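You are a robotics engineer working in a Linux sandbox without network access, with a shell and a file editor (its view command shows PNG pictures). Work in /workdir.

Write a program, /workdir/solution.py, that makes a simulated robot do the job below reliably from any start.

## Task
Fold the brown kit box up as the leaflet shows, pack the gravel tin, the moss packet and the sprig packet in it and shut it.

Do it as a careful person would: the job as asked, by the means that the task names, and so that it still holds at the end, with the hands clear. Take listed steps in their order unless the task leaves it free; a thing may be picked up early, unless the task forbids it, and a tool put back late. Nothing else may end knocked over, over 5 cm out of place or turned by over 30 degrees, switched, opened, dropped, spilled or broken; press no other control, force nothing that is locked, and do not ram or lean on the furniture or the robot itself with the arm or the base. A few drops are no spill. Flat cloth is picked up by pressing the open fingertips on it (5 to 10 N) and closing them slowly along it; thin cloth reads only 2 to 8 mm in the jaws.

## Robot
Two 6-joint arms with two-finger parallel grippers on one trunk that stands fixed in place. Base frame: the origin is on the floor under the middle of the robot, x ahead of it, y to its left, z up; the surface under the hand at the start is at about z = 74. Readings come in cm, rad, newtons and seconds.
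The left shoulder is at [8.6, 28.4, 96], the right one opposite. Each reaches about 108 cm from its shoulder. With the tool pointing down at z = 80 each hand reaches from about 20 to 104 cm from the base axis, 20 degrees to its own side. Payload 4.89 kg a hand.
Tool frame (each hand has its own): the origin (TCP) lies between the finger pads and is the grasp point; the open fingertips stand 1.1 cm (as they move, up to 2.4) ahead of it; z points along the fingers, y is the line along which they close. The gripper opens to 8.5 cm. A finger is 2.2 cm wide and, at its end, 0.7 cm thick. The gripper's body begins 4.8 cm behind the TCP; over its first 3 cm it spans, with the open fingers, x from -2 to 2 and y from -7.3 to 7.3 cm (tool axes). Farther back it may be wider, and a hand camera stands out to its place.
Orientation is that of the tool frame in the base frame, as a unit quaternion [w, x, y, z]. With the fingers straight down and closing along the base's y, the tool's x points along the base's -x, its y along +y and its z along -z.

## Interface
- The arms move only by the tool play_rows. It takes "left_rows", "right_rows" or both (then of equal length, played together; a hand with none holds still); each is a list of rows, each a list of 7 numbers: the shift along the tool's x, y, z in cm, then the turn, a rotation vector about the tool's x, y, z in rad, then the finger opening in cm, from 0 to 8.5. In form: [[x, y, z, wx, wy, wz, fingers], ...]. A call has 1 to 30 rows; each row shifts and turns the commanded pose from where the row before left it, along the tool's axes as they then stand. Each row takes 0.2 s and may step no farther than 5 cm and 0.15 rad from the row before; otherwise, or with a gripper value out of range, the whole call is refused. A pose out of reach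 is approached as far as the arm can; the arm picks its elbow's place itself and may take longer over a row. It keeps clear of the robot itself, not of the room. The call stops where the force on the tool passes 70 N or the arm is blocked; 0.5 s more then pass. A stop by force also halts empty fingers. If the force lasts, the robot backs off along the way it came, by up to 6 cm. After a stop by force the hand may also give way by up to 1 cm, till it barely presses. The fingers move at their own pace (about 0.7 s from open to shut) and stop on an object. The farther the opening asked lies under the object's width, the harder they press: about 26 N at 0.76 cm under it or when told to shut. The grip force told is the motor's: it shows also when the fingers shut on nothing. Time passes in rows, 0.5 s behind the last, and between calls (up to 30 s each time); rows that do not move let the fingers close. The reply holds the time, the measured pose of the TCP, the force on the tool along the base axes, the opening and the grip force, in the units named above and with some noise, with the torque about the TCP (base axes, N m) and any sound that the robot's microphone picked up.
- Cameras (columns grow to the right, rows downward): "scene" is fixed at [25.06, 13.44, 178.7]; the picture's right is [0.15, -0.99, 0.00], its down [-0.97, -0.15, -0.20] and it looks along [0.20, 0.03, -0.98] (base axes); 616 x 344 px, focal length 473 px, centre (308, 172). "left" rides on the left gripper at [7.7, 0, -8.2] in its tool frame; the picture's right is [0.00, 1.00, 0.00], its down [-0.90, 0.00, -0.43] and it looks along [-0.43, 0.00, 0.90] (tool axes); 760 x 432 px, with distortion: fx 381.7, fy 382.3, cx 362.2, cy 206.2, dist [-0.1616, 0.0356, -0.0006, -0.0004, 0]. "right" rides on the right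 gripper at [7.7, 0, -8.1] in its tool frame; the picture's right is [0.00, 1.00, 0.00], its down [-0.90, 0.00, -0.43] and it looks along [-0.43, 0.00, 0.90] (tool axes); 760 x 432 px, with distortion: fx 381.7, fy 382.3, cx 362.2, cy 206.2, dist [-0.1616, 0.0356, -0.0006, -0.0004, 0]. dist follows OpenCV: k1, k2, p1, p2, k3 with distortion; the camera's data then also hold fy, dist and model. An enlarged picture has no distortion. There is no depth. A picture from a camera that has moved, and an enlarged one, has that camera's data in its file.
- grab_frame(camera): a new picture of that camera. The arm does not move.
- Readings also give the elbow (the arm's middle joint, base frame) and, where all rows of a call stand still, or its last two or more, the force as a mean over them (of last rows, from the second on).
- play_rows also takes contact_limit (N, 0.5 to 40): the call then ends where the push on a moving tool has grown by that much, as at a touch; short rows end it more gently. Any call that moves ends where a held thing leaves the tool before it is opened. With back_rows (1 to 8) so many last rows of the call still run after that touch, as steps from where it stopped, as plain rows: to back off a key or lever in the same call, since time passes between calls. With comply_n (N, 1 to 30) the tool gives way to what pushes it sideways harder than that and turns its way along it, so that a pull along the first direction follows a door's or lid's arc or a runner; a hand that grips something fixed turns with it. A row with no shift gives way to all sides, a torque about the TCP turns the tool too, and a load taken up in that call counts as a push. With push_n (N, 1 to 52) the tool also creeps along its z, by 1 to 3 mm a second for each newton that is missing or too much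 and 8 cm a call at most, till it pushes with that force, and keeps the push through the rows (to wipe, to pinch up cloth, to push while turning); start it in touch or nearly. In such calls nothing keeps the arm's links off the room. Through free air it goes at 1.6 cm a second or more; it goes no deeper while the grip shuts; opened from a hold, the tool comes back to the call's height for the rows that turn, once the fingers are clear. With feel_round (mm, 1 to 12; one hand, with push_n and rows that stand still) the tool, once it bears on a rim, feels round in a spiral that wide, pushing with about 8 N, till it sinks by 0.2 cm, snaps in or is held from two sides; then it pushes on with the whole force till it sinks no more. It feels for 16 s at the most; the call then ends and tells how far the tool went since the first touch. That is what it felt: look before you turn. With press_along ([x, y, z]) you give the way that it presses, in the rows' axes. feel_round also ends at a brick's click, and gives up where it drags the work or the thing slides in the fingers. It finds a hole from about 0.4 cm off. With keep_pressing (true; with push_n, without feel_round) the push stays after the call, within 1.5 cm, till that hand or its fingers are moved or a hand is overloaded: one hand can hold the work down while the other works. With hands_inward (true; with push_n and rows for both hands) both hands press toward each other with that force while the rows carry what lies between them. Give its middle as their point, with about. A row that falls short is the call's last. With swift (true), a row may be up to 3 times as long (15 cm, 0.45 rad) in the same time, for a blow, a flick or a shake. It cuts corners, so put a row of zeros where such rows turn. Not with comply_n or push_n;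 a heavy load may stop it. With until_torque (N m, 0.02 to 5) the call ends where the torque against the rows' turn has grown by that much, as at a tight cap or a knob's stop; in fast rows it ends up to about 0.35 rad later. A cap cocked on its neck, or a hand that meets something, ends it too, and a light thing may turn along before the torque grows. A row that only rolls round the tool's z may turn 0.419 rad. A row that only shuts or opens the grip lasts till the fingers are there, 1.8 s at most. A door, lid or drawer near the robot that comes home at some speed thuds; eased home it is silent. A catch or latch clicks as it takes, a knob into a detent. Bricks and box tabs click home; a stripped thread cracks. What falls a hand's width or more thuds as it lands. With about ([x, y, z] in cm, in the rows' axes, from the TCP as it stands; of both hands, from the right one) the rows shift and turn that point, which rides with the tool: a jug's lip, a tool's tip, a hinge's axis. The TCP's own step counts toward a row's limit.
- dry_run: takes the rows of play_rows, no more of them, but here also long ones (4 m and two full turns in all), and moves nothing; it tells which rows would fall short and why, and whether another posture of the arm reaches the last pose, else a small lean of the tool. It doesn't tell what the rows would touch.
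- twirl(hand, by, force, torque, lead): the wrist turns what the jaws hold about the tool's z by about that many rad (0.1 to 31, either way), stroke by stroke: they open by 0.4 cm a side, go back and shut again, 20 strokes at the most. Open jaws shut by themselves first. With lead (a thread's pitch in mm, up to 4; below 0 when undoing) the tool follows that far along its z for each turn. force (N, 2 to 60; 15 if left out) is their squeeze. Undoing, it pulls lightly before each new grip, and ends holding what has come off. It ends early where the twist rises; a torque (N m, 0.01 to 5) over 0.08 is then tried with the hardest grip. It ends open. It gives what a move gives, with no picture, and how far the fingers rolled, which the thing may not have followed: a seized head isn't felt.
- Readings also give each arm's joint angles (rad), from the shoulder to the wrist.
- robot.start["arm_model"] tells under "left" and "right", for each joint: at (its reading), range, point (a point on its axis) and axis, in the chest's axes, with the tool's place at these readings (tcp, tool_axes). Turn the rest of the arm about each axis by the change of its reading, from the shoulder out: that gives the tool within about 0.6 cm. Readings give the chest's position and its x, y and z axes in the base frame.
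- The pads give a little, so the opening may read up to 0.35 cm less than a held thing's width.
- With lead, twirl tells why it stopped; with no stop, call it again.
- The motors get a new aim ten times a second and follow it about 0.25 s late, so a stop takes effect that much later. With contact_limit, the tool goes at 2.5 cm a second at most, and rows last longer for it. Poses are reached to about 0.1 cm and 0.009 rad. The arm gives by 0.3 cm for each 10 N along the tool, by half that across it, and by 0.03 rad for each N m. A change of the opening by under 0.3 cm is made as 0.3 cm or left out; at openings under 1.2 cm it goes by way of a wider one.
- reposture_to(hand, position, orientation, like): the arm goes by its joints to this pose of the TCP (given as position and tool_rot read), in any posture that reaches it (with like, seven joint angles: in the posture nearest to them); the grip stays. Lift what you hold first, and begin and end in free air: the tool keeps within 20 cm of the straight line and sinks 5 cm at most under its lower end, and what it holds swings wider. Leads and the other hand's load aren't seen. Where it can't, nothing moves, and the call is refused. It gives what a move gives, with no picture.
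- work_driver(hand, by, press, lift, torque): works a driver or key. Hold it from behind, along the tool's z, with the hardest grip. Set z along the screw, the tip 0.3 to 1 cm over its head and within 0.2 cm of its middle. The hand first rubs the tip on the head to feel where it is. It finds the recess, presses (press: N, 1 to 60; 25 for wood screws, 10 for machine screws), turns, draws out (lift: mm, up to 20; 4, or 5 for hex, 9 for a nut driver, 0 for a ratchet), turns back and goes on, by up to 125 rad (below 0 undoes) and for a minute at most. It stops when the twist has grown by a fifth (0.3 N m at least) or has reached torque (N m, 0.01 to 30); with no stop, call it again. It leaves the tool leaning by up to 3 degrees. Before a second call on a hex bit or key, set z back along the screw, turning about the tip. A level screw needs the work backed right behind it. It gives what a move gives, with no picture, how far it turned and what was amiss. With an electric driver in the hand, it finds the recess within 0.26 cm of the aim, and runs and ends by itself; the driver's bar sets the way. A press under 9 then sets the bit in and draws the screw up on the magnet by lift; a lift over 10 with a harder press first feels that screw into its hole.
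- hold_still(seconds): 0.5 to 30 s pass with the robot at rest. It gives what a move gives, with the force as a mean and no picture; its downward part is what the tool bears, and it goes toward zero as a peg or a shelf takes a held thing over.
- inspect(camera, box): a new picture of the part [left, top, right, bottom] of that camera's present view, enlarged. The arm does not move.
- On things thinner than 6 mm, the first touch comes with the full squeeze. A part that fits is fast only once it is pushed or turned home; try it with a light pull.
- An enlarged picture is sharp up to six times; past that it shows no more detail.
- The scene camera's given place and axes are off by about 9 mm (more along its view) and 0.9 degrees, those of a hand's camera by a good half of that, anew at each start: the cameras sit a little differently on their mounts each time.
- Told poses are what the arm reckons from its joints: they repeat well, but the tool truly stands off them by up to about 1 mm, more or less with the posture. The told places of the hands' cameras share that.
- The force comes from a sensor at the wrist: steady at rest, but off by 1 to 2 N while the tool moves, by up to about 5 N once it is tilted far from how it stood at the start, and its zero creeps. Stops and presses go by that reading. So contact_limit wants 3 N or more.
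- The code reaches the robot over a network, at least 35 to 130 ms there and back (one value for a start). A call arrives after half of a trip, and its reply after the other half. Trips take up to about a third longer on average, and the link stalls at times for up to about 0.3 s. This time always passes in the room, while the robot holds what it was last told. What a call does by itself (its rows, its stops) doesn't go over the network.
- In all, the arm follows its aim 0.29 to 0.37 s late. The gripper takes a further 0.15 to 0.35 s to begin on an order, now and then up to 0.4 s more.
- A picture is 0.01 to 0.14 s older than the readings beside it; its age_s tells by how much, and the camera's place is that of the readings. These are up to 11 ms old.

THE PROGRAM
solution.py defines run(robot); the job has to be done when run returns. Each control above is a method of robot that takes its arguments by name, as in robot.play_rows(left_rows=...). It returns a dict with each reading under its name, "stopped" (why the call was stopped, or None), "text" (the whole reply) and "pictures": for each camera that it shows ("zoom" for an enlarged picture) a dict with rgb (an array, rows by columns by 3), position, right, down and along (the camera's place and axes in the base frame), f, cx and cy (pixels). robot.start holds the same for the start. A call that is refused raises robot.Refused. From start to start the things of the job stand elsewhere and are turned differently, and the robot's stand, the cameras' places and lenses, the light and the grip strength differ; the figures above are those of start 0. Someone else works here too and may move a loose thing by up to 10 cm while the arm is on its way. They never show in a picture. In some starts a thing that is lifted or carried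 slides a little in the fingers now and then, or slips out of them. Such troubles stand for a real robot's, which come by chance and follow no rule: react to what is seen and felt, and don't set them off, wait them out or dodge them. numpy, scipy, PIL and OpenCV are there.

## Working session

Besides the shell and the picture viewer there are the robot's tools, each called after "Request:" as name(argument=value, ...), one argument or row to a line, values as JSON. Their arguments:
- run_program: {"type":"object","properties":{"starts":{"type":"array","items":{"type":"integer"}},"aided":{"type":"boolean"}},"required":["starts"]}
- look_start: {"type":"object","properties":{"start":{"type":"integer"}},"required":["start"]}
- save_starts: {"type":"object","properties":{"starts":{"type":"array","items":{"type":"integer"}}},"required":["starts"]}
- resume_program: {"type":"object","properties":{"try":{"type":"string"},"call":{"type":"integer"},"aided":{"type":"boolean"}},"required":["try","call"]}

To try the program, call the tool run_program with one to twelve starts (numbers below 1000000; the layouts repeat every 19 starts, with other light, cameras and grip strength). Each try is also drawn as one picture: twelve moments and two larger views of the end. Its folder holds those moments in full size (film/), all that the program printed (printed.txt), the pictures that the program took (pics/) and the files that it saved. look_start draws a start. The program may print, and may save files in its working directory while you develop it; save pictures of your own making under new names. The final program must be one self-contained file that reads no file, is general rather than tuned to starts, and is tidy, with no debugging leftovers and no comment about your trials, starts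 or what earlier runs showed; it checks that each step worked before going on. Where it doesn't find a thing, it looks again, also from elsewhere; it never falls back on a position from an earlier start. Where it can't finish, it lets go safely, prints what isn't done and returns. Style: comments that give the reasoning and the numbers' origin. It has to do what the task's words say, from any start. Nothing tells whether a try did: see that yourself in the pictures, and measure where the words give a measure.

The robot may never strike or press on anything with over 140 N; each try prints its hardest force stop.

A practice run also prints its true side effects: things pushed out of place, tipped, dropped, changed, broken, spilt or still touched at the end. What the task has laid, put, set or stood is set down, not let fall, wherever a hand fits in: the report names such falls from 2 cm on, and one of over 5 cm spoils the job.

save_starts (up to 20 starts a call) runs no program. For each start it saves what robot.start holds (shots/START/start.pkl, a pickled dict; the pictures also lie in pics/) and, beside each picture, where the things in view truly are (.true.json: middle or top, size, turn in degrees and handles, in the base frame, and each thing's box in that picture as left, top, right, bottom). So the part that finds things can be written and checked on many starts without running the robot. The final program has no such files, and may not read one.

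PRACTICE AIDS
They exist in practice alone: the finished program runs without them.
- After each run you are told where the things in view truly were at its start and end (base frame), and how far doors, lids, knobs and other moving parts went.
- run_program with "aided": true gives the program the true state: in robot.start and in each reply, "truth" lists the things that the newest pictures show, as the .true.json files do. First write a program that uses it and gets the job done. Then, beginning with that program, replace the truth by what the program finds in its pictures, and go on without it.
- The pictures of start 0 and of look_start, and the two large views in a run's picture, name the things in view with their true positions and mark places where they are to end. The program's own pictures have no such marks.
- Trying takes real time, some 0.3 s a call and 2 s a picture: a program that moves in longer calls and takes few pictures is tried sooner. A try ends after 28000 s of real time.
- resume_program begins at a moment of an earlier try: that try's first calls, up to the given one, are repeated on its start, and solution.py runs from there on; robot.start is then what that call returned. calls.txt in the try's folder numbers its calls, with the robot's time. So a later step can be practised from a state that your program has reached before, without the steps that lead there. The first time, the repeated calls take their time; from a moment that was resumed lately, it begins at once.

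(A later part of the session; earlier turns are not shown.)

Request:
run_program(
  starts=[0,3,9,17,18,1,2],
  aided=true,
)

```text
start 0: the program ran to its end; ended at 764 s after 385 calls; force stops 0; side effects: none; picture: runs/086_start0/film.png
truly, at the start (base frame, cm): brown kit box middle [42.5, 22.5, 74.1], turned -8.0 degrees; gravel tin middle [48.6, -15.0, 75.0], turned -128.0 degrees; brown kit box inside top [42.5, 22.7, 74.3], turned -8.0 degrees; moss packet middle [36.6, -18.9, 75.0], turned 28.0 degrees; sprig packet middle [67.0, -2.5, 75.0], turned -123.0 degrees; leaflet middle [77.9, 28.3, 87.3], turned -91.0 degrees; brown kit box right lid wing middle [56.8, 45.1, 74.1], turned to 0.0 degrees (shut 90.0, open 0.0); brown kit box right back ear middle [56.0, 32.9, 74.1], turned to 0.0 degrees (shut 90.0, open 0.0); brown kit box lid middle [46.0, 46.4, 74.1], turned to 0.0 degrees (shut 90.0, open 0.0); brown kit box back wall middle [44.3, 34.7, 74.1], turned to -0.0 degrees (shut 90.0, open 0.0); brown kit box right side middle [54.2, 20.8, 74.1], turned to 0.0 degrees (shut 90.0, open 0.0); brown kit box lid flap middle [47.7, 57.6, 74.1], turned to 0.0 degrees (shut 90.0, open 0.0); brown kit box right front ear middle [52.4, 8.6, 74.1], turned to -0.0 degrees (shut 90.0, open 0.0); brown kit box left lid wing middle [35.4, 48.3, 74.1], turned to 0.0 degrees (shut 90.0, open 0.0); brown kit box left back ear middle [32.6, 36.4, 74.1], turned to 0.0 degrees (shut 90.0, open 0.0); brown kit box inner wall middle [39.8, 4.4, 74.1], turned to -0.0 degrees (shut 90.0, open 0.0)
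truly, at the end (base frame, cm): brown kit box wall top middle [47.7, -17.0, 79.4], turned to 94.8 degrees (shut 90.0, open 0.0); brown kit box front wall middle [47.7, -17.3, 76.8], turned to 89.5 degrees (shut 90.0, open 0.0); brown kit box lid flap middle [47.7, -16.2, 76.9], turned to 85.1 degrees (shut 90.0, open 0.0); brown kit box inner wall middle [47.7, -16.7, 76.8], turned to 85.7 degrees (shut 90.0, open 0.0); brown kit box lid middle [47.8, -6.9, 79.3], turned to 93.4 degrees (shut 90.0, open 0.0); brown kit box right lid wing middle [56.4, -7.3, 77.2], turned to 90.2 degrees (shut 90.0, open 0.0); brown kit box right side middle [56.9, -7.7, 76.8], turned to 90.8 degrees (shut 90.0, open 0.0); brown kit box left lid wing middle [39.0, -7.2, 77.2], turned to 89.4 degrees (shut 90.0, open 0.0); brown kit box left side middle [38.6, -7.6, 76.8], turned to 89.8 degrees (shut 90.0, open 0.0); brown kit box back wall middle [47.8, 2.1, 76.8], turned to 87.7 degrees (shut 90.0, open 0.0); leaflet middle [77.9, 28.3, 87.3], turned -91.0 degrees
truly, parts that move: brown kit box right lid wing turns from 90 (shut) to 0 (open) degrees: 0 at the start, 0 to 154.6 on the way, 90.2 at the end; brown kit box right back ear turns from 90 (shut) to 0 (open) degrees: 0 at the start, -0.3 to 148.7 on the way, 89.5 at the end; brown kit box lid turns from 90 (shut) to 0 (open) degrees: 0 at the start, -2.5 to 93.4 on the way, 93.4 at the end; brown kit box back wall turns from 90 (shut) to 0 (open) degrees: -0 at the start, -0.2 to 90.5 on the way, 87.7 at the end; brown kit box right side turns from 90 (shut) to 0 (open) degrees: 0 at the start, 0 to 134.2 on the way, 90.8 at the end; brown kit box lid flap turns from 90 (shut) to 0 (open) degrees: 0 at the start, 0 to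 106.8 on the way, 85.1 at the end; brown kit box right front ear turns from 90 (shut) to 0 (open) degrees: -0 at the start, -0.2 to 137.8 on the way, 89.6 at the end; brown kit box left lid wing turns from 90 (shut) to 0 (open) degrees: 0 at the start, 0 to 154 on the way, 89.4 at the end
The box is folded, packed and shut.
end 385 calls 764 s sim, 510 s real  NS=90 FS=91 NFE=90 FFE=90 NBE=90 FBE=90 FW=90 WT=95 IW=86 BW=88 LID=93 NW=89 FWG=90 FL=85

start 3: the program ran to its end; ended at 736 s after 366 calls; force stops 0; side effects: none; picture: runs/086_start3/film.png
truly, at the start (base frame, cm): brown kit box middle [42.6, 21.5, 74.1], turned 0.0 degrees; gravel tin middle [31.8, -11.2, 75.0], turned -170.0 degrees; brown kit box inside top [42.6, 21.7, 74.3], turned 0.0 degrees; moss packet middle [42.3, -6.9, 75.0], turned -5.0 degrees; sprig packet middle [63.5, -7.7, 75.0], turned 9.0 degrees; leaflet middle [75.3, 36.8, 87.3], turned -91.0 degrees; brown kit box right back ear middle [54.4, 33.8, 74.1], turned to 0.0 degrees (shut 90.0, open 0.0); brown kit box right lid wing middle [53.3, 46.0, 74.1], turned to 0.0 degrees (shut 90.0, open 0.0); brown kit box right side middle [54.4, 21.5, 74.1], turned to 0.0 degrees (shut 90.0, open 0.0); brown kit box inner wall middle [42.6, 3.2, 74.1], turned to -0.0 degrees (shut 90.0, open 0.0); brown kit box back wall middle [42.6, 33.8, 74.1], turned to -0.0 degrees (shut 90.0, open 0.0); brown kit box right front ear middle [54.4, 9.3, 74.1], turned to -0.0 degrees (shut 90.0, open 0.0); brown kit box wall top middle [42.6, 6.2, 74.1], turned to -0.0 degrees (shut 90.0, open 0.0); brown kit box lid middle [42.6, 45.6, 74.1], turned to 0.0 degrees (shut 90.0, open 0.0); brown kit box front wall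 middle [42.6, 9.2, 74.1], turned to -0.0 degrees (shut 90.0, open 0.0); brown kit box lid flap middle [42.5, 57.0, 74.1], turned to 0.0 degrees (shut 90.0, open 0.0)
truly, at the end (base frame, cm): brown kit box wall top middle [46.1, -17.6, 79.4], turned to 93.9 degrees (shut 90.0, open 0.0); brown kit box front wall middle [46.1, -17.9, 76.8], turned to 89.5 degrees (shut 90.0, open 0.0); brown kit box lid flap middle [46.1, -16.8, 77.0], turned to 85.5 degrees (shut 90.0, open 0.0); brown kit box inner wall middle [46.1, -17.3, 76.8], turned to 86.5 degrees (shut 90.0, open 0.0); brown kit box lid middle [46.1, -7.5, 79.3], turned to 93.0 degrees (shut 90.0, open 0.0); brown kit box right lid wing middle [54.8, -7.9, 77.2], turned to 90.2 degrees (shut 90.0, open 0.0); brown kit box right side middle [55.3, -8.2, 76.8], turned to 89.7 degrees (shut 90.0, open 0.0); brown kit box left lid wing middle [37.4, -7.9, 77.2], turned to 89.2 degrees (shut 90.0, open 0.0); brown kit box left side middle [36.9, -8.2, 76.8], turned to 89.7 degrees (shut 90.0, open 0.0); brown kit box back wall middle [46.1, 1.5, 76.8], turned to 87.6 degrees (shut 90.0, open 0.0); leaflet middle [75.3, 36.8, 87.3], turned -91.0 degrees
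truly, parts that move: brown kit box right back ear turns from 90 (shut) to 0 (open) degrees: 0 at the start, -0.1 to 149.7 on the way, 89.5 at the end; brown kit box right lid wing turns from 90 (shut) to 0 (open) degrees: 0 at the start, 0 to 154.9 on the way, 90.2 at the end; brown kit box right side turns from 90 (shut) to 0 (open) degrees: 0 at the start, 0 to 131.9 on the way, 89.7 at the end; brown kit box inner wall turns from 90 (shut) to 0 (open) degrees: -0 at the start, -0 to 110.3 on the way, 86.5 at the end; brown kit box back wall turns from 90 (shut) to 0 (open) degrees: -0 at the start, -0.2 to 90.5 on the way, 87.6 at the end; brown kit box right front ear turns from 90 (shut) to 0 (open) degrees: -0 at the start, -0 to 139 on the way, 89.6 at the end; brown kit box wall top turns from 90 (shut) to 0 (open) degrees: -0 at the start, -0 to 96.9 on the way, 93.9 at the end; brown kit box lid turns from 90 (shut) to 0 (open) degrees: 0 at the start, -2.5 to 93 on the way, 93 at the end
The box is folded, packed and shut.
end 366 calls 736 s sim, 489 s real  NS=90 FS=90 NFE=90 FFE=90 NBE=90 FBE=90 FW=90 WT=94 IW=86 BW=88 LID=93 NW=89 FWG=90 FL=86

start 9: the program ran to its end; ended at 731 s after 360 calls; force stops 0; side effects: none; picture: runs/086_start9/film.png
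truly, at the start (base frame, cm): brown kit box middle [39.8, 24.7, 74.1], turned 18.0 degrees; gravel tin middle [56.7, -17.1, 75.0], turned -77.0 degrees; brown kit box inside top [39.7, 24.9, 74.3], turned 18.0 degrees; moss packet middle [26.7, -11.0, 75.0], turned 50.0 degrees; sprig packet middle [38.3, -11.3, 75.0], turned -77.0 degrees; leaflet middle [68.3, 37.8, 87.3], turned -90.0 degrees; brown kit box right side middle [51.0, 28.4, 74.1], turned to 0.0 degrees (shut 90.0, open 0.0); brown kit box right back ear middle [47.2, 40.0, 74.1], turned to 0.0 degrees (shut 90.0, open 0.0); brown kit box right front ear middle [54.8, 16.7, 74.1], turned to -0.0 degrees (shut 90.0, open 0.0); brown kit box back wall middle [36.0, 36.5, 74.1], turned to -0.0 degrees (shut 90.0, open 0.0); brown kit box inner wall middle [45.4, 7.4, 74.1], turned to -0.0 degrees (shut 90.0, open 0.0); brown kit box front wall middle [43.6, 13.0, 74.1], turned to -0.0 degrees (shut 90.0, open 0.0); brown kit box right lid wing middle [42.5, 51.4, 74.1], turned to 0.0 degrees (shut 90.0, open 0.0); brown kit box wall top middle [44.5, 10.2, 74.1], turned to -0.0 degrees (shut 90.0, open 0.0); brown kit box lid middle [32.3, 47.7, 74.1], turned to 0.0 degrees (shut 90.0, open 0.0); brown kit box left side middle [28.5, 21.1, 74.1], turned to 0.0 degrees (shut 90.0, open 0.0)
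truly, at the end (base frame, cm): brown kit box wall top middle [39.9, -17.2, 79.4], turned to 94.1 degrees (shut 90.0, open 0.0); brown kit box front wall middle [39.9, -17.6, 76.8], turned to 89.5 degrees (shut 90.0, open 0.0); brown kit box lid flap middle [39.9, -16.4, 77.0], turned to 85.5 degrees (shut 90.0, open 0.0); brown kit box inner wall middle [39.9, -16.9, 76.8], turned to 86.2 degrees (shut 90.0, open 0.0); brown kit box lid middle [40.0, -7.2, 79.3], turned to 93.1 degrees (shut 90.0, open 0.0); brown kit box right lid wing middle [48.6, -7.5, 77.2], turned to 90.6 degrees (shut 90.0, open 0.0); brown kit box right side middle [49.1, -7.9, 76.8], turned to 89.7 degrees (shut 90.0, open 0.0); brown kit box left lid wing middle [31.3, -7.5, 77.2], turned to 89.9 degrees (shut 90.0, open 0.0); brown kit box left side middle [30.8, -7.8, 76.8], turned to 89.7 degrees (shut 90.0, open 0.0); brown kit box back wall middle [40.0, 1.9, 76.8], turned to 87.7 degrees (shut 90.0, open 0.0); leaflet middle [68.3, 37.8, 87.3], turned -90.0 degrees
truly, parts that move: brown kit box right side turns from 90 (shut) to 0 (open) degrees: 0 at the start, 0 to 131.9 on the way, 89.7 at the end; brown kit box right back ear turns from 90 (shut) to 0 (open) degrees: 0 at the start, -0.1 to 148.4 on the way, 89.5 at the end; brown kit box right front ear turns from 90 (shut) to 0 (open) degrees: -0 at the start, -0 to 138.9 on the way, 89.6 at the end; brown kit box back wall turns from 90 (shut) to 0 (open) degrees: -0 at the start, -0.2 to 90.6 on the way, 87.7 at the end; brown kit box inner wall turns from 90 (shut) to 0 (open) degrees: -0 at the start, -0 to 109 on the way, 86.2 at the end; brown kit box front wall turns from 90 (shut) to 0 (open) degrees: -0 at the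 start, -0 to 91.2 on the way, 89.5 at the end; brown kit box right lid wing turns from 90 (shut) to 0 (open) degrees: 0 at the start, 0 to 155.5 on the way, 90.6 at the end; brown kit box wall top turns from 90 (shut) to 0 (open) degrees: -0 at the start, -0 to 97.2 on the way, 94.1 at the end
The box is folded, packed and shut.
end 360 calls 731 s sim, 498 s real  NS=90 FS=90 NFE=90 FFE=90 NBE=90 FBE=90 FW=90 WT=94 IW=86 BW=88 LID=93 NW=90 FWG=91 FL=86

start 17: the program ran to its end; ended at 796 s after 388 calls; force stops 0; side effects: none; picture: runs/086_start17/film.png
truly, at the start (base frame, cm): brown kit box middle [40.2, 20.3, 74.1], turned 7.0 degrees; gravel tin middle [43.5, -18.3, 75.0], turned -66.0 degrees; brown kit box inside top [40.2, 20.5, 74.3], turned 7.0 degrees; moss packet middle [28.2, -1.8, 75.0], turned -167.0 degrees; sprig packet middle [53.0, -11.2, 75.0], turned 172.0 degrees; leaflet middle [71.2, 27.4, 87.3], turned -79.0 degrees; brown kit box right back ear middle [50.4, 34.0, 74.1], turned to 0.0 degrees (shut 90.0, open 0.0); brown kit box right side middle [51.9, 21.8, 74.1], turned to 0.0 degrees (shut 90.0, open 0.0); brown kit box right lid wing middle [47.8, 46.0, 74.1], turned to 0.0 degrees (shut 90.0, open 0.0); brown kit box back wall middle [38.7, 32.6, 74.1], turned to -0.0 degrees (shut 90.0, open 0.0); brown kit box inner wall middle [42.5, 2.2, 74.1], turned to -0.0 degrees (shut 90.0, open 0.0); brown kit box lid middle [37.2, 44.3, 74.1], turned to 0.0 degrees (shut 90.0, open 0.0); brown kit box right front ear middle [53.5, 9.7, 74.1], turned to -0.0 degrees (shut 90.0, open 0.0); brown kit box wall top middle [42.1, 5.1, 74.1], turned to -0.0 degrees (shut 90.0, open 0.0); brown kit box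 front wall middle [41.8, 8.1, 74.1], turned to -0.0 degrees (shut 90.0, open 0.0); brown kit box left back ear middle [27.0, 31.0, 74.1], turned to 0.0 degrees (shut 90.0, open 0.0)
truly, at the end (base frame, cm): brown kit box wall top middle [40.3, -17.3, 79.4], turned to 94.3 degrees (shut 90.0, open 0.0); brown kit box lid flap middle [40.3, -16.5, 77.1], turned to 85.5 degrees (shut 90.0, open 0.0); brown kit box front wall middle [40.3, -17.6, 76.8], turned to 89.5 degrees (shut 90.0, open 0.0); brown kit box inner wall middle [40.3, -16.9, 76.8], turned to 86.1 degrees (shut 90.0, open 0.0); brown kit box lid middle [40.2, -7.2, 79.4], turned to 92.9 degrees (shut 90.0, open 0.0); brown kit box right lid wing middle [48.8, -7.4, 77.3], turned to 91.5 degrees (shut 90.0, open 0.0); brown kit box right side middle [49.3, -7.8, 76.8], turned to 90.6 degrees (shut 90.0, open 0.0); brown kit box left lid wing middle [31.5, -7.6, 77.3], turned to 90.0 degrees (shut 90.0, open 0.0); brown kit box left side middle [31.0, -8.0, 76.8], turned to 89.7 degrees (shut 90.0, open 0.0); brown kit box back wall middle [40.1, 1.9, 76.8], turned to 87.6 degrees (shut 90.0, open 0.0); leaflet middle [71.2, 27.4, 87.3], turned -79.0 degrees
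truly, parts that move: brown kit box right back ear turns from 90 (shut) to 0 (open) degrees: 0 at the start, 0 to 148 on the way, 89.5 at the end; brown kit box right side turns from 90 (shut) to 0 (open) degrees: 0 at the start, 0 to 130.9 on the way, 90.6 at the end; brown kit box right lid wing turns from 90 (shut) to 0 (open) degrees: 0 at the start, 0 to 156.7 on the way, 91.5 at the end; brown kit box back wall turns from 90 (shut) to 0 (open) degrees: -0 at the start, -0.2 to 90.5 on the way, 87.6 at the end; brown kit box inner wall turns from 90 (shut) to 0 (open) degrees: -0 at the start, -0 to 110.3 on the way, 86.1 at the end; brown kit box lid turns from 90 (shut) to 0 (open) degrees: 0 at the start, -2.5 to 92.9 on the way, 92.9 at the end; brown kit box right front ear turns from 90 (shut) to 0 (open) degrees: -0 at the start, -0 to 138.6 on the way, 89.6 at the end; brown kit box wall top turns from 90 (shut) to 0 (open) degrees: -0 at the start, -0 to 97.3 on the way, 94.3 at the end
Trying again: stopped in row 14 (right hand): the held thing left the tool; the commanded pose is now the measured one
The box is folded, packed and shut.
end 388 calls 796 s sim, 531 s real  NS=90 FS=91 NFE=90 FFE=90 NBE=90 FBE=90 FW=90 WT=94 IW=86 BW=88 LID=93 NW=90 FWG=92 FL=86

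start 18: the program ran to its end; ended at 851 s after 416 calls; force stops 0; side effects: none; picture: runs/086_start18/film.png
truly, at the start (base frame, cm): brown kit box middle [41.8, 15.2, 74.1], turned 1.0 degrees; gravel tin middle [63.1, -3.5, 75.0], turned -141.0 degrees; brown kit box inside top [41.8, 15.3, 74.3], turned 1.0 degrees; moss packet middle [28.7, -17.5, 75.0], turned 40.0 degrees; sprig packet middle [40.0, -13.3, 75.0], turned 44.0 degrees; leaflet middle [69.4, 34.9, 87.3], turned -96.0 degrees; brown kit box right side middle [53.6, 15.4, 74.1], turned to 0.0 degrees (shut 90.0, open 0.0); brown kit box right back ear middle [53.3, 27.7, 74.1], turned to 0.0 degrees (shut 90.0, open 0.0); brown kit box inner wall middle [42.2, -3.1, 74.1], turned to -0.0 degrees (shut 90.0, open 0.0); brown kit box right front ear middle [53.9, 3.2, 74.1], turned to -0.0 degrees (shut 90.0, open 0.0); brown kit box wall top middle [42.2, -0.2, 74.1], turned to -0.0 degrees (shut 90.0, open 0.0); brown kit box back wall middle [41.5, 27.5, 74.1], turned to -0.0 degrees (shut 90.0, open 0.0); brown kit box right lid wing middle [52.1, 39.9, 74.1], turned to 0.0 degrees (shut 90.0, open 0.0); brown kit box front wall middle [42.1, 2.8, 74.1], turned to -0.0 degrees (shut 90.0, open 0.0); brown kit box lid middle [41.3, 39.3, 74.1], turned to 0.0 degrees (shut 90.0, open 0.0); brown kit box left front ear middle [30.3, 2.6, 74.1], turned to -0.0 degrees (shut 90.0, open 0.0)
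truly, at the end (base frame, cm): brown kit box wall top middle [38.9, -17.4, 79.4], turned to 94.9 degrees (shut 90.0, open 0.0); brown kit box front wall middle [38.9, -17.7, 76.8], turned to 89.5 degrees (shut 90.0, open 0.0); brown kit box inner wall middle [38.9, -17.0, 76.8], turned to 85.3 degrees (shut 90.0, open 0.0); brown kit box lid flap middle [38.9, -16.6, 76.6], turned to 84.2 degrees (shut 90.0, open 0.0); brown kit box lid middle [39.1, -7.3, 79.1], turned to 94.3 degrees (shut 90.0, open 0.0); brown kit box right lid wing middle [47.7, -7.7, 77.0], turned to 91.0 degrees (shut 90.0, open 0.0); brown kit box right side middle [48.2, -8.2, 76.8], turned to 90.7 degrees (shut 90.0, open 0.0); brown kit box left lid wing middle [30.3, -7.4, 77.0], turned to 89.4 degrees (shut 90.0, open 0.0); brown kit box left side middle [29.9, -7.9, 76.8], turned to 89.8 degrees (shut 90.0, open 0.0); brown kit box back wall middle [39.2, 1.8, 76.8], turned to 87.7 degrees (shut 90.0, open 0.0); leaflet middle [69.4, 34.9, 87.3], turned -96.0 degrees
truly, parts that move: brown kit box right side turns from 90 (shut) to 0 (open) degrees: 0 at the start, 0 to 133.3 on the way, 90.7 at the end; brown kit box right back ear turns from 90 (shut) to 0 (open) degrees: 0 at the start, -0.2 to 148.6 on the way, 89.5 at the end; brown kit box inner wall turns from 90 (shut) to 0 (open) degrees: -0 at the start, -0 to 109.2 on the way, 85.3 at the end; brown kit box right front ear turns from 90 (shut) to 0 (open) degrees: -0 at the start, -0 to 138.2 on the way, 89.6 at the end; brown kit box wall top turns from 90 (shut) to 0 (open) degrees: -0 at the start, -0 to 97.6 on the way, 94.9 at the end; brown kit box back wall turns from 90 (shut) to 0 (open) degrees: -0 at the start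, -0.2 to 90.5 on the way, 87.7 at the end; brown kit box right lid wing turns from 90 (shut) to 0 (open) degrees: 0 at the start, 0 to 155.8 on the way, 91 at the end; brown kit box front wall turns from 90 (shut) to 0 (open) degrees: -0 at the start, -0 to 91.2 on the way, 89.5 at the end
Trying again: stopped in row 20 (right hand): the held thing left the tool; the commanded pose is now the measured one
Trying again: a finger has landed on something beside the sprig packet
The box is folded, packed and shut.
end 416 calls 851 s sim, 561 s real  NS=90 FS=91 NFE=90 FFE=90 NBE=90 FBE=90 FW=90 WT=95 IW=85 BW=88 LID=94 NW=89 FWG=91 FL=84

start 1: the program ran to its end; ended at 727 s after 360 calls; force stops 0; side effects: none; picture: runs/086_start1/film.png
truly, at the start (base frame, cm): brown kit box middle [39.5, 20.8, 74.1], turned 13.0 degrees; gravel tin middle [27.6, -5.4, 75.0], turned -50.0 degrees; brown kit box inside top [39.4, 21.0, 74.3], turned 13.0 degrees; moss packet middle [38.3, -8.5, 75.0], turned -53.0 degrees; sprig packet middle [56.5, -13.6, 75.0], turned -90.0 degrees; leaflet middle [73.6, 33.8, 87.3], turned -98.0 degrees; brown kit box right side middle [51.0, 23.6, 74.1], turned to 0.0 degrees (shut 90.0, open 0.0); brown kit box right back ear middle [48.1, 35.5, 74.1], turned to 0.0 degrees (shut 90.0, open 0.0); brown kit box right front ear middle [53.8, 11.7, 74.1], turned to -0.0 degrees (shut 90.0, open 0.0); brown kit box right lid wing middle [44.3, 47.2, 74.1], turned to 0.0 degrees (shut 90.0, open 0.0); brown kit box back wall middle [36.6, 32.8, 74.1], turned to -0.0 degrees (shut 90.0, open 0.0); brown kit box front wall middle [42.3, 8.8, 74.1], turned to -0.0 degrees (shut 90.0, open 0.0); brown kit box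 inner wall middle [43.7, 3.1, 74.1], turned to -0.0 degrees (shut 90.0, open 0.0); brown kit box lid middle [33.9, 44.3, 74.1], turned to 0.0 degrees (shut 90.0, open 0.0); brown kit box wall top middle [43.0, 5.9, 74.1], turned to -0.0 degrees (shut 90.0, open 0.0)
truly, at the end (base frame, cm): brown kit box wall top middle [43.5, -17.4, 79.4], turned to 95.0 degrees (shut 90.0, open 0.0); brown kit box front wall middle [43.5, -17.7, 76.8], turned to 89.5 degrees (shut 90.0, open 0.0); brown kit box inner wall middle [43.5, -17.1, 76.8], turned to 85.4 degrees (shut 90.0, open 0.0); brown kit box lid flap middle [43.5, -16.6, 76.6], turned to 84.1 degrees (shut 90.0, open 0.0); brown kit box lid middle [43.6, -7.4, 79.1], turned to 94.3 degrees (shut 90.0, open 0.0); brown kit box right lid wing middle [52.2, -7.7, 77.0], turned to 91.1 degrees (shut 90.0, open 0.0); brown kit box right side middle [52.7, -8.1, 76.8], turned to 89.8 degrees (shut 90.0, open 0.0); brown kit box left lid wing middle [34.9, -7.6, 77.0], turned to 90.5 degrees (shut 90.0, open 0.0); brown kit box left side middle [34.4, -8.0, 76.8], turned to 89.8 degrees (shut 90.0, open 0.0); brown kit box back wall middle [43.6, 1.7, 76.8], turned to 87.7 degrees (shut 90.0, open 0.0); leaflet middle [73.6, 33.8, 87.3], turned -98.0 degrees
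truly, parts that move: brown kit box right side turns from 90 (shut) to 0 (open) degrees: 0 at the start, 0 to 132.8 on the way, 89.8 at the end; brown kit box right back ear turns from 90 (shut) to 0 (open) degrees: 0 at the start, -0.2 to 149.8 on the way, 89.5 at the end; brown kit box right front ear turns from 90 (shut) to 0 (open) degrees: -0 at the start, -0 to 137.9 on the way, 89.6 at the end; brown kit box right lid wing turns from 90 (shut) to 0 (open) degrees: 0 at the start, 0 to 156.3 on the way, 91.1 at the end; brown kit box back wall turns from 90 (shut) to 0 (open) degrees: -0 at the start, -0.2 to 90.5 on the way, 87.7 at the end; brown kit box front wall turns from 90 (shut) to 0 (open) degrees: -0 at the start, -0 to 91.3 on the way, 89.5 at the end; brown kit box inner wall turns from 90 (shut) to 0 (open) degrees: -0 at the start, -0 to 109 on the way, 85.4 at the end; brown kit box lid turns from 90 (shut) to 0 (open) degrees: 0 at the start, -2.5 to 94.3 on the way, 94.3 at the end
The box is folded, packed and shut.
end 360 calls 727 s sim, 511 s real  NS=90 FS=90 NFE=90 FFE=90 NBE=90 FBE=90 FW=90 WT=95 IW=85 BW=88 LID=94 NW=90 FWG=91 FL=84

start 2: the program ran to its end; ended at 839 s after 428 calls; force stops 0; side effects: none; picture: runs/086_start2/film.png
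truly, at the start (base frame, cm): brown kit box middle [38.6, -2.1, 74.1], turned -2.0 degrees; gravel tin middle [53.0, -34.9, 75.0], turned 10.0 degrees; brown kit box inside top [38.6, -1.9, 74.3], turned -2.0 degrees; moss packet middle [32.3, -33.3, 75.0], turned -73.0 degrees; sprig packet middle [59.2, -15.0, 75.0], turned -122.0 degrees; brown kit box right side middle [50.4, -2.6, 74.1], turned to 0.0 degrees (shut 90.0, open 0.0); brown kit box right back ear middle [50.9, 9.7, 74.1], turned to 0.0 degrees (shut 90.0, open 0.0); brown kit box right front ear middle [50.0, -14.8, 74.1], turned to -0.0 degrees (shut 90.0, open 0.0); leaflet middle [72.2, 20.8, 87.3], turned -86.0 degrees; brown kit box back wall middle [39.1, 10.2, 74.1], turned to -0.0 degrees (shut 90.0, open 0.0); brown kit box front wall middle [38.2, -14.4, 74.1], turned to -0.0 degrees (shut 90.0, open 0.0); brown kit box wall top middle [38.1, -17.4, 74.1], turned to -0.0 degrees (shut 90.0, open 0.0); brown kit box right lid wing middle [50.3, 21.9, 74.1], turned to 0.0 degrees (shut 90.0, open 0.0); brown kit box inner wall middle [38.0, -20.4, 74.1], turned to -0.0 degrees (shut 90.0, open 0.0); brown kit box lid middle [39.5, 22.0, 74.1], turned to 0.0 degrees (shut 90.0, open 0.0); brown kit box left side middle [26.8, -1.7, 74.1], turned to 0.0 degrees (shut 90.0, open 0.0)
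truly, at the end (base frame, cm): brown kit box wall top middle [43.6, -17.2, 79.4], turned to 93.0 degrees (shut 90.0, open 0.0); brown kit box front wall middle [43.7, -17.6, 76.8], turned to 89.5 degrees (shut 90.0, open 0.0); brown kit box lid flap middle [43.6, -16.4, 77.0], turned to 86.1 degrees (shut 90.0, open 0.0); brown kit box inner wall middle [43.6, -16.9, 76.8], turned to 86.9 degrees (shut 90.0, open 0.0); brown kit box lid middle [43.6, -7.2, 79.3], turned to 93.0 degrees (shut 90.0, open 0.0); brown kit box right lid wing middle [52.3, -7.5, 77.2], turned to 90.8 degrees (shut 90.0, open 0.0); brown kit box right side middle [52.8, -7.9, 76.8], turned to 89.6 degrees (shut 90.0, open 0.0); brown kit box left lid wing middle [34.9, -7.5, 77.2], turned to 89.5 degrees (shut 90.0, open 0.0); brown kit box left side middle [34.5, -7.9, 76.8], turned to 89.6 degrees (shut 90.0, open 0.0); brown kit box back wall middle [43.6, 1.9, 76.8], turned to 87.6 degrees (shut 90.0, open 0.0); leaflet middle [72.2, 20.8, 87.3], turned -86.0 degrees
truly, parts that move: brown kit box right side turns from 90 (shut) to 0 (open) degrees: 0 at the start, 0 to 131 on the way, 89.6 at the end; brown kit box right back ear turns from 90 (shut) to 0 (open) degrees: 0 at the start, 0 to 149.2 on the way, 89.5 at the end; brown kit box right front ear turns from 90 (shut) to 0 (open) degrees: -0 at the start, -0 to 138.2 on the way, 89.6 at the end; brown kit box back wall turns from 90 (shut) to 0 (open) degrees: -0 at the start, -0.2 to 90.5 on the way, 87.6 at the end; brown kit box front wall turns from 90 (shut) to 0 (open) degrees: -0 at the start, -0 to 91.2 on the way, 89.5 at the end; brown kit box wall top turns from 90 (shut) to 0 (open) degrees: -0 at the start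, -0 to 97.1 on the way, 93 at the end; brown kit box right lid wing turns from 90 (shut) to 0 (open) degrees: 0 at the start, 0 to 155.9 on the way, 90.8 at the end; brown kit box inner wall turns from 90 (shut) to 0 (open) degrees: -0 at the start, -0.1 to 108.9 on the way, 86.9 at the end
Trying again: the moss packet is not between the fingers
Trying again: stopped in row 15 (right hand): the held thing left the tool; the commanded pose is now the measured one
The box is folded, packed and shut.
end 428 calls 839 s sim, 556 s real  NS=90 FS=90 NFE=90 FFE=90 NBE=90 FBE=90 FW=90 WT=93 IW=87 BW=88 LID=93 NW=90 FWG=91 FL=86
```

```bash
cd /workdir; for s in 18 2; do echo "--- $s"; sed -n '/== pack/,/== draw/p' runs/086_start$s/log.txt | grep -vE 'hold$|none' | cut -c1-150 | head -120; done
```

```text
--- 18
== pack call 193 NS=90 FS=91 NFE=90 FFE=90 NBE=86 FBE=87 FW=90 WT=94 IW=85 BW=31 LID=-2 FWG=1
 194   413 play l[ 2.02 28.01 27.99] w8.53 F[0 0 0] r[  2.05 -14.04  28.04] w8.53 F[ 1 -1  0]
   #22 fit_box [39.1  23.09  0.48] z74.01 err [-0.17  0.18 -0.19] 
 198   418 play r[-11.27 -40.81  14.03] w8.53 F[1 0 0]
   #23 find_item moss packet [ 28.81 -17.44  39.  ] err [ 0.11  0.06 -1.  ] 
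   #24 find_item sprig packet [ 40.04 -13.23  43.  ] err [ 0.04  0.07 -1.  ] 
   #25 find_item gravel tin [63.02 -3.75  0.  ] err [ -0.08  -0.25 -39.  ] 
 201   421 play r[-10.63 -40.48   8.01] w7.06 F[0 0 0]
 203   426 play r[-10.67 -40.47   0.82] w7.06 F[0 0 0]
 204   428 play r[-10.69 -40.48   0.27] w4.43 F[ 1 -1  1]
 205   429 play r[-10.7  -40.47   0.77] w4.43 F[ 0  0 -1]
 206   435 play r[-3.36 -2.75  4.23] w4.43 F[1 0 0]
 207   437 play r[-3.33 -2.75  1.14] w4.43 F[0 0 0]
 208   439 play r[-3.38 -2.75  1.26] w5.51 F[0 0 0]
 209   440 play r[-3.39 -2.78 10.27] w5.51 F[ 0  0 -1]
 210   442 play r[-3.41 -2.81 14.14] w8.53 F[1 0 0]
   #26 find_item moss packet [35.93 20.3   1.  ] err [ 0.23 -0.    1.  ] 
   #27 find_item sprig packet [ 40.04 -13.23  43.  ] err [ 0.04  0.07 -1.  ] 
   #28 find_item gravel tin [63.02 -3.75  0.  ] err [ -0.08  -0.25 -39.  ] 
 213   446 play l[ 2.02 27.97 27.99] w8.53 F[0 0 0] r[  2.02 -14.05  28.08] w8.53 F[ 1 -1  1]
   #29 fit_box [39.09 23.09  0.49] z74.01 err [-0.19  0.17 -0.18] 
 217   451 play r[  0.67 -36.3   13.93] w8.53 F[0 0 0]
   #30 find_item moss packet [35.93 20.3   1.  ] err [ 0.23 -0.    1.  ] 
   #31 find_item sprig packet [ 40.16 -13.22  44.  ] err [0.16 0.08 0.  ] 
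   #32 find_item gravel tin [65.48 -2.69  0.  ] err [  2.38   0.81 -39.  ] 
 220   455 play r[  0.69 -36.3    7.99] w6.52 F[ 0  0 -1]
 222   460 play r[  0.75 -36.34   0.82] w6.52 F[ 1 -1  0]
 223   462 play r[  0.75 -36.36   0.35] w3.96 F[1 0 0]
 224   463 play r[  0.74 -36.37   0.73] w3.96 F[0 0 0]
 225   468 play r[-0.28 -4.88  7.65] w0.00 F[0 0 0] STOP stopped in row 20 (right hand): the held thing left the tool; the comm
 227   471 play r[-0.28 -4.88  7.71] w2.99 F[ 0  0 -1]
 228   472 play r[-0.34 -4.79 15.64] w2.99 F[0 0 0]
 229   474 play r[-0.27 -4.85 26.04] w2.99 F[ 0  0 -1]
 230   476 play r[  0.75 -36.39  14.1 ] w8.50 F[0 0 0]
   #33 find_item moss packet [35.93 20.3   1.  ] err [ 0.23 -0.    1.  ] 
   #34 find_item sprig packet [39.09 10.81  1.  ] err [0.09 0.31 0.  ] 
   #35 find_item gravel tin [65.51 -2.69  0.  ] err [  2.41   0.81 -39.  ] 
 233   479 play r[ -4.21 -19.22  17.96] w8.50 F[2 0 0]
   #36 find_item moss packet [36.01 20.57  1.  ] err [0.31 0.27 1.  ] 
   #37 find_item sprig packet [39.07 10.65  0.  ] err [ 0.07  0.15 -1.  ] 
   #38 find_item gravel tin [65.33 -3.85  0.  ] err [  2.23  -0.35 -39.  ] 
 236   484 play l[ 2.04 27.98 27.99] w8.53 F[-1  0  0] r[  1.96 -13.97  27.95] w8.50 F[0 0 0]
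   #39 fit_box [39.1  23.08  0.51] z74.01 err [-0.17  0.17 -0.16] 
 240   489 play r[ 26.06 -27.19  14.11] w8.50 F[0 0 0]
   #40 find_item moss packet [36.01 20.57  1.  ] err [0.31 0.27 1.  ] 
   #41 find_item sprig packet [39.07 10.65  0.  ] err [ 0.07  0.15 -1.  ] 
   #42 find_item gravel tin [63.22 -3.39  0.  ] err [  0.12   0.11 -39.  ] 
 243   492 play r[ 23.88 -26.71   8.05] w7.81 F[1 0 0]
 245   497 play r[ 23.87 -26.67   0.79] w7.81 F[1 0 0]
 246   499 play r[ 23.87 -26.67   0.15] w5.29 F[0 0 1]
 247   500 play r[ 23.86 -26.68   0.84] w5.29 F[ 1  0 -1]
 248   505 play r[ 4.39 -2.82  4.18] w5.29 F[0 1 0]
 249   507 play r[ 4.33 -2.81  1.08] w5.29 F[1 0 0]
 250   509 play r[ 4.33 -2.82  1.33] w6.44 F[0 0 0]
 251   510 play r[ 4.33 -2.84 10.25] w6.44 F[1 0 0]
 252   512 play r[ 4.39 -2.91 14.21] w8.53 F[ 1  0 -1]
   #43 find_item moss packet [35.83 20.34  0.  ] err [0.13 0.04 0.  ] 
   #44 find_item sprig packet [39.02 10.54  1.  ] err [0.02 0.04 0.  ] 
   #45 find_item gravel tin [43.63 20.31  0.  ] err [  0.23   0.11 -40.  ] 
 255   517 play l[ 2.03 27.98 27.97] w8.53 F[-1  0 -1] r[  1.96 -13.92  27.94] w8.53 F[0 0 0]
   #46 fit_box [39.07 23.08  0.44] z74.01 err [-0.2   0.17 -0.23] 
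 259   521 play r[ -0.19 -12.5   14.07] w8.53 F[1 0 0]
   #47 find_item moss packet [35.88 20.5   0.  ] err [0.18 0.2  0.  ] 
   #48 find_item sprig packet [39.05 10.55  1.  ] err [0.05 0.05 0.  ] 
   #49 find_item gravel tin [43.86 20.63  0.  ] err [  0.46   0.43 -40.  ] 
 262   524 play r[ -0.08 -12.56   8.01] w6.52 F[0 1 0]
 264   527 play r[ -0.1  -12.46   5.51] w6.55 F[ 1 -1  2] STOP touch
 266   530 play r[ -0.1  -12.45   6.  ] w8.03 F[1 1 0]
 267   532 play r[ -0.11 -12.47  13.97] w8.03 F[ 0 -1 -1]
 268   534 play r[ -0.09 -12.52  25.98] w8.03 F[0 0 0]
 269   535 play r[ -0.1  -12.57  14.05] w8.53 F[1 0 0]
   #50 find_item moss packet [35.87 20.44  0.  ] err [0.17 0.14 0.  ] 
   #51 find_item sprig packet [39.03 10.55  1.  ] err [0.03 0.05 0.  ] 
   #52 find_item gravel tin [43.83 20.61  0.  ] err [  0.43   0.41 -40.  ] 
 272   540 play l[ 2.03 27.99 27.97] w8.53 F[-1  0 -1] r[  2.03 -13.92  27.91] w8.53 F[0 0 0]
   #53 fit_box [39.09 23.08  0.48] z74.01 err [-0.18  0.17 -0.2 ] 
 276   545 play r[ -0.16 -12.53  14.08] w8.53 F[1 0 0]
   #54 find_item moss packet [35.91 20.49  0.  ] err [0.21 0.19 0.  ] 
   #55 find_item sprig packet [39.1  10.56  1.  ] err [0.1  0.06 0.  ] 
   #56 find_item gravel tin [43.87 20.62  0.  ] err [  0.47   0.42 -40.  ] 
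 279   549 play r[ -0.38 -12.9    8.98] w0.00 F[1 0 0]
 281   556 play r[ -0.39 -12.88   2.05] w0.00 F[0 0 1] STOP touch
 282   557 play r[ -0.39 -12.88   2.04] w0.00 F[0 0 3]
 283   560 play r[ -2.78 -16.96   2.02] w0.00 F[2 2 4]
 284   561 play r[ -2.87 -17.06  10.79] w0.00 F[ 0 -1  0]
 285   564 play r[ -0.09 -12.65  13.99] w8.53 F[ 1  0 -1]
   #57 find_item moss packet [35.84 20.45  0.  ] err [0.14 0.15 0.  ] 
   #58 find_item sprig packet [36.7   6.61  1.  ] err [-0.    0.01  0.  ] 
   #59 find_item gravel tin [43.77 20.62  0.  ] err [  0.37   0.42 -40.  ] 
 288   567 play r[ -6.61 -23.36  17.94] w8.53 F[0 0 0]
   #60 find_item moss packet [35.99 20.52  0.  ] err [0.29 0.22 0.  ] 
   #61 find_item sprig packet [36.8   6.64  1.  ] err [0.1  0.04 0.  ] 
   #62 find_item gravel tin [43.67 20.52  0.  ] err [  0.27   0.32 -40.  ] 
 291   570 play r[ -2.48 -16.41   8.02] w6.52 F[ 0  0 -1]
 293   574 play r[ -2.47 -16.36   0.87] w6.52 F[1 0 0]
 294   577 play r[ -2.46 -16.38   0.38] w3.92 F[1 0 0]
 295   578 play r[ -2.45 -16.4    0.84] w3.92 F[ 0 -1  0]
 296   581 play r[-0.03  4.06  4.06] w3.92 F[1 0 0]
 297   583 play r[-0.04  4.03  0.94] w3.92 F[ 1  0 -1]
 298   585 play r[-0.04  4.03  1.1 ] w5.04 F[0 0 0]
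 299   586 play r[-0.05  4.02 10.07] w5.04 F[1 0 0]
 300   588 play r[-0.03  4.03 13.98] w8.53 F[0 0 0]
   #63 find_item moss packet [35.87 20.17  0.  ] err [ 0.17 -0.13  0.  ] 
   #64 find_item sprig packet [39.17 27.07  1.  ] err [ 0.17 -0.03  1.  ] 
   #65 find_item gravel tin [43.71 20.17  0.  ] err [  0.31  -0.03 -40.  ] 
== draw_tray_over call 302 NS=90 FS=91 NFE=90 FFE=90 NBE=86 FBE=87 FW=90 WT=94 IW=85 BW=31 LID=-2 FWG=1
--- 2
== pack call 210 NS=90 FS=90 NFE=90 FFE=90 NBE=88 FBE=87 FW=90 WT=94 IW=85 BW=33 LID=-1
 211   429 play l[ 1.94 28.02 27.98] w8.50 F[0 1 0] r[  2.05 -13.9   27.99] w8.50 F[0 0 0]
   #24 fit_box [44.56 22.2  -0.42] z74.04 err [ 0.02 -0.16 -0.1 ] 
 215   434 play r[ -9.88 -55.1   13.92] w8.50 F[1 0 0]
   #25 find_item moss packet [ 32.62 -33.34 -73.  ] err [ 0.32 -0.04  0.  ] 
   #26 find_item sprig packet [ 59.4  -15.53  58.  ] err [ 0.2  -0.53  0.  ] 
   #27 find_item gravel tin [ 55.02 -35.18   0.  ] err [  2.02  -0.28 -10.  ] 
 218   438 play r[-11.48 -55.58   8.01] w7.03 F[0 0 0]
 220   442 play r[-11.62 -55.63   0.78] w7.03 F[0 0 0]
 221   445 play r[-11.68 -55.64   0.03] w0.00 F[0 0 1]
 223   448 play r[-11.65 -55.62   0.19] w3.01 F[ 0 -1  3]
 224   449 play r[-11.07 -55.42   8.11] w3.01 F[0 0 0]
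 225   450 play r[-10.98 -55.45  26.03] w3.01 F[0 0 0]
 226   453 play r[ -9.57 -54.99  13.96] w8.50 F[0 0 0]
   #28 find_item moss packet [ 40.47 -35.78 -56.  ] err [0.27 0.02 1.  ] 
   #29 find_item sprig packet [ 59.4  -15.53  58.  ] err [ 0.2  -0.53  0.  ] 
   #30 find_item gravel tin [ 54.72 -35.05   0.  ] err [  1.72  -0.15 -10.  ] 
 229   456 play r[ -7.61 -65.09  17.96] w8.50 F[ 1  0 -1]
   #31 find_item moss packet [ 40.58 -35.86 -56.  ] err [ 0.38 -0.06  1.  ] 
   #32 find_item sprig packet [ 59.4  -15.53  58.  ] err [ 0.2  -0.53  0.  ] 
   #33 find_item gravel tin [ 53.85 -34.82   0.  ] err [  0.85   0.08 -10.  ] 
 232   460 play l[ 1.95 27.97 27.98] w8.50 F[-1  0  1] r[  1.94 -13.93  28.  ] w8.50 F[0 0 0]
   #34 fit_box [44.56 22.22 -0.41] z74.04 err [ 0.02 -0.14 -0.13] 
 236   465 play r[ 15.2  -37.48  13.98] w8.50 F[0 1 0]
   #35 find_item moss packet [ 40.58 -35.86 -56.  ] err [ 0.38 -0.06  1.  ] 
   #36 find_item sprig packet [ 59.43 -15.09  58.  ] err [ 0.23 -0.09  0.  ] 
   #37 find_item gravel tin [ 53.3  -36.42   0.  ] err [  0.3   -1.52 -10.  ] 
 239   468 play r[ 15.08 -37.22   7.99] w6.51 F[1 0 0]
 241   473 play r[ 15.14 -37.2    0.89] w6.51 F[0 0 0]
 242   476 play r[ 15.14 -37.2    0.41] w3.85 F[0 0 2]
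 243   476 play r[ 15.13 -37.2    0.81] w3.85 F[ 1  1 -1]
 244   480 play r[  5.02 -23.73   3.9 ] w0.00 F[1 0 0] STOP stopped in row 15 (right hand): the held thing left the tool; the comm
 246   483 play r[  5.01 -23.74   3.96] w3.01 F[0 0 0]
 247   484 play r[  4.96 -23.77  11.94] w3.01 F[ 1  1 -1]
 248   486 play r[  4.95 -23.76  26.11] w3.01 F[0 0 0]
 249   488 play r[ 15.09 -37.12  14.08] w8.50 F[0 0 0]
   #38 find_item moss packet [ 40.58 -35.86 -56.  ] err [ 0.38 -0.06  1.  ] 
   #39 find_item sprig packet [54.86 -8.69  0.  ] err [ 0.26 -0.09  0.  ] 
   #40 find_item gravel tin [ 53.32 -36.38   0.  ] err [  0.32  -1.48 -10.  ] 
 252   491 play r[  6.59 -37.81  18.05] w8.50 F[0 0 0]
   #41 find_item moss packet [ 40.58 -35.86 -56.  ] err [ 0.38 -0.06  1.  ] 
   #42 find_item sprig packet [54.95 -8.68  0.  ] err [ 0.35 -0.08  0.  ] 
   #43 find_item gravel tin [ 53.19 -34.9    0.  ] err [  0.19  -0.   -10.  ] 
 255   495 play l[ 1.96 27.97 27.98] w8.50 F[-1  0  0] r[  1.93 -14.09  28.15] w8.50 F[0 0 0]
   #44 fit_box [44.57 22.2  -0.4 ] z74.04 err [ 0.03 -0.16 -0.07] 
 259   500 play r[  8.81 -57.15  14.04] w8.50 F[0 1 0]
   #45 find_item moss packet [ 40.58 -35.86 -56.  ] err [ 0.38 -0.06  1.  ] 
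   #46 find_item sprig packet [54.9  -8.71 -1.  ] err [ 0.3  -0.11 -1.  ] 
   #47 find_item gravel tin [ 53.38 -34.99   0.  ] err [  0.38  -0.09 -10.  ] 
 262   502 play r[  9.28 -57.16   7.96] w7.84 F[0 0 0]
 264   507 play r[  9.28 -57.17   0.81] w7.84 F[1 0 0]
 265   509 play r[  9.28 -57.14   0.17] w5.21 F[0 0 0]
 266   510 play r[  9.29 -57.15   0.79] w5.21 F[ 0  0 -2]
 267   516 play r[ 4.09 -2.76  4.22] w5.21 F[ 0  0 -1]
 268   518 play r[ 4.1  -2.75  0.99] w5.21 F[ 0  1 -1]
 269   520 play r[ 4.1  -2.75  1.34] w6.37 F[0 1 0]
 270   521 play r[ 4.11 -2.89 10.25] w6.37 F[ 0  1 -1]
 271   522 play r[ 4.04 -2.8  14.15] w8.50 F[ 0  0 -1]
   #48 find_item moss packet [ 40.58 -35.86 -56.  ] err [ 0.38 -0.06  1.  ] 
   #49 find_item sprig packet [54.84 -8.69  0.  ] err [ 0.24 -0.09  0.  ] 
   #50 find_item gravel tin [48.58 19.28  0.  ] err [ 0.38 -0.12 -9.  ] 
 274   526 play l[ 1.98 28.03 27.94] w8.50 F[-1  1  0] r[  2.   -14.06  27.96] w8.50 F[0 1 0]
   #51 fit_box [44.55 22.24 -0.4 ] z74.04 err [ 0.02 -0.13 -0.07] 
 278   531 play r[ -3.47 -58.13  14.02] w8.50 F[0 0 0]
   #52 find_item moss packet [ 40.49 -35.85 -57.  ] err [ 0.29 -0.05  0.  ] 
   #53 find_item sprig packet [54.97 -8.76  1.  ] err [ 0.37 -0.16  1.  ] 
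   #54 find_item gravel tin [48.58 19.28  0.  ] err [ 0.38 -0.12 -9.  ] 
 281   534 play r[ -3.64 -58.15   8.05] w7.03 F[1 0 0]
 283   539 play r[ -3.65 -58.14   0.86] w7.03 F[0 0 0]
 284   541 play r[ -3.65 -58.15   0.33] w4.30 F[-1  0  3]
 285   542 play r[ -3.65 -58.14   0.79] w4.30 F[ 0  0 -1]
 286   550 play r[-2.91 -2.81  5.87] w4.30 F[0 0 0]
 287   550 play r[-2.9  -2.87  3.84] w4.30 F[1 0 0]
 288   553 play r[-2.87 -2.9   0.73] w4.30 F[0 0 0]
 289   554 play r[-2.87 -2.91  0.91] w5.39 F[0 0 0]
 290   555 play r[-2.88 -2.88  9.98] w5.39 F[ 0  0 -1]
 291   557 play r[-2.85 -2.9  13.8 ] w8.50 F[ 0  1 -1]
   #55 find_item moss packet [41.85 19.19  0.  ] err [ 0.35 -0.11  1.  ] 
   #56 find_item sprig packet [54.85 -8.58 -1.  ] err [ 0.25  0.02 -1.  ] 
   #57 find_item gravel tin [48.58 19.26  0.  ] err [ 0.38 -0.14 -9.  ] 
 294   561 play l[ 1.99 27.95 27.96] w8.50 F[0 1 0] r[  1.98 -13.98  28.07] w8.50 F[ 1  0 -1]
   #58 fit_box [44.56 22.2  -0.41] z74.04 err [ 0.02 -0.16 -0.08] 
 298   566 play r[ 10.42 -30.73  13.96] w8.50 F[ 0  1 -1]
   #59 find_item moss packet [41.85 19.19  0.  ] err [ 0.35 -0.11  1.  ] 
   #60 find_item sprig packet [54.88 -8.75  0.  ] err [ 0.28 -0.15  0.  ] 
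   #61 find_item gravel tin [48.58 19.26  0.  ] err [ 0.38 -0.14 -9.  ] 
 301   568 play r[ 10.53 -30.9    8.  ] w6.51 F[ 0  1 -1]
 303   573 play r[ 10.54 -30.91   0.74] w6.51 F[0 1 0]
 304   575 play r[ 10.54 -30.91   0.28] w3.85 F[0 1 0]
 305   576 play r[ 10.5  -30.91   0.73] w3.85 F[ 0  0 -1]
 306   580 play r[-0.17  3.94  3.87] w3.85 F[0 0 0]
 307   583 play r[-0.18  3.96  0.78] w3.85 F[ 0  0 -1]
 308   584 play r[-0.19  3.96  0.95] w5.00 F[0 1 0]
 309   586 play r[-0.22  3.95  9.93] w5.00 F[ 0  1 -1]
 310   587 play r[-0.19  3.99 13.87] w8.50 F[ 0  0 -1]
   #62 find_item moss packet [41.75 19.1   0.  ] err [ 0.25 -0.2   1.  ] 
   #63 find_item sprig packet [44.51 26.01  0.  ] err [ 0.31 -0.09  0.  ] 
   #64 find_item gravel tin [48.53 19.16  0.  ] err [ 0.33 -0.24 -9.  ] 
== draw_tray_over call 312 NS=90 FS=90 NFE=90 FFE=90 NBE=88 FBE=87 FW=90 WT=94 IW=85 BW=33 LID=-1
```

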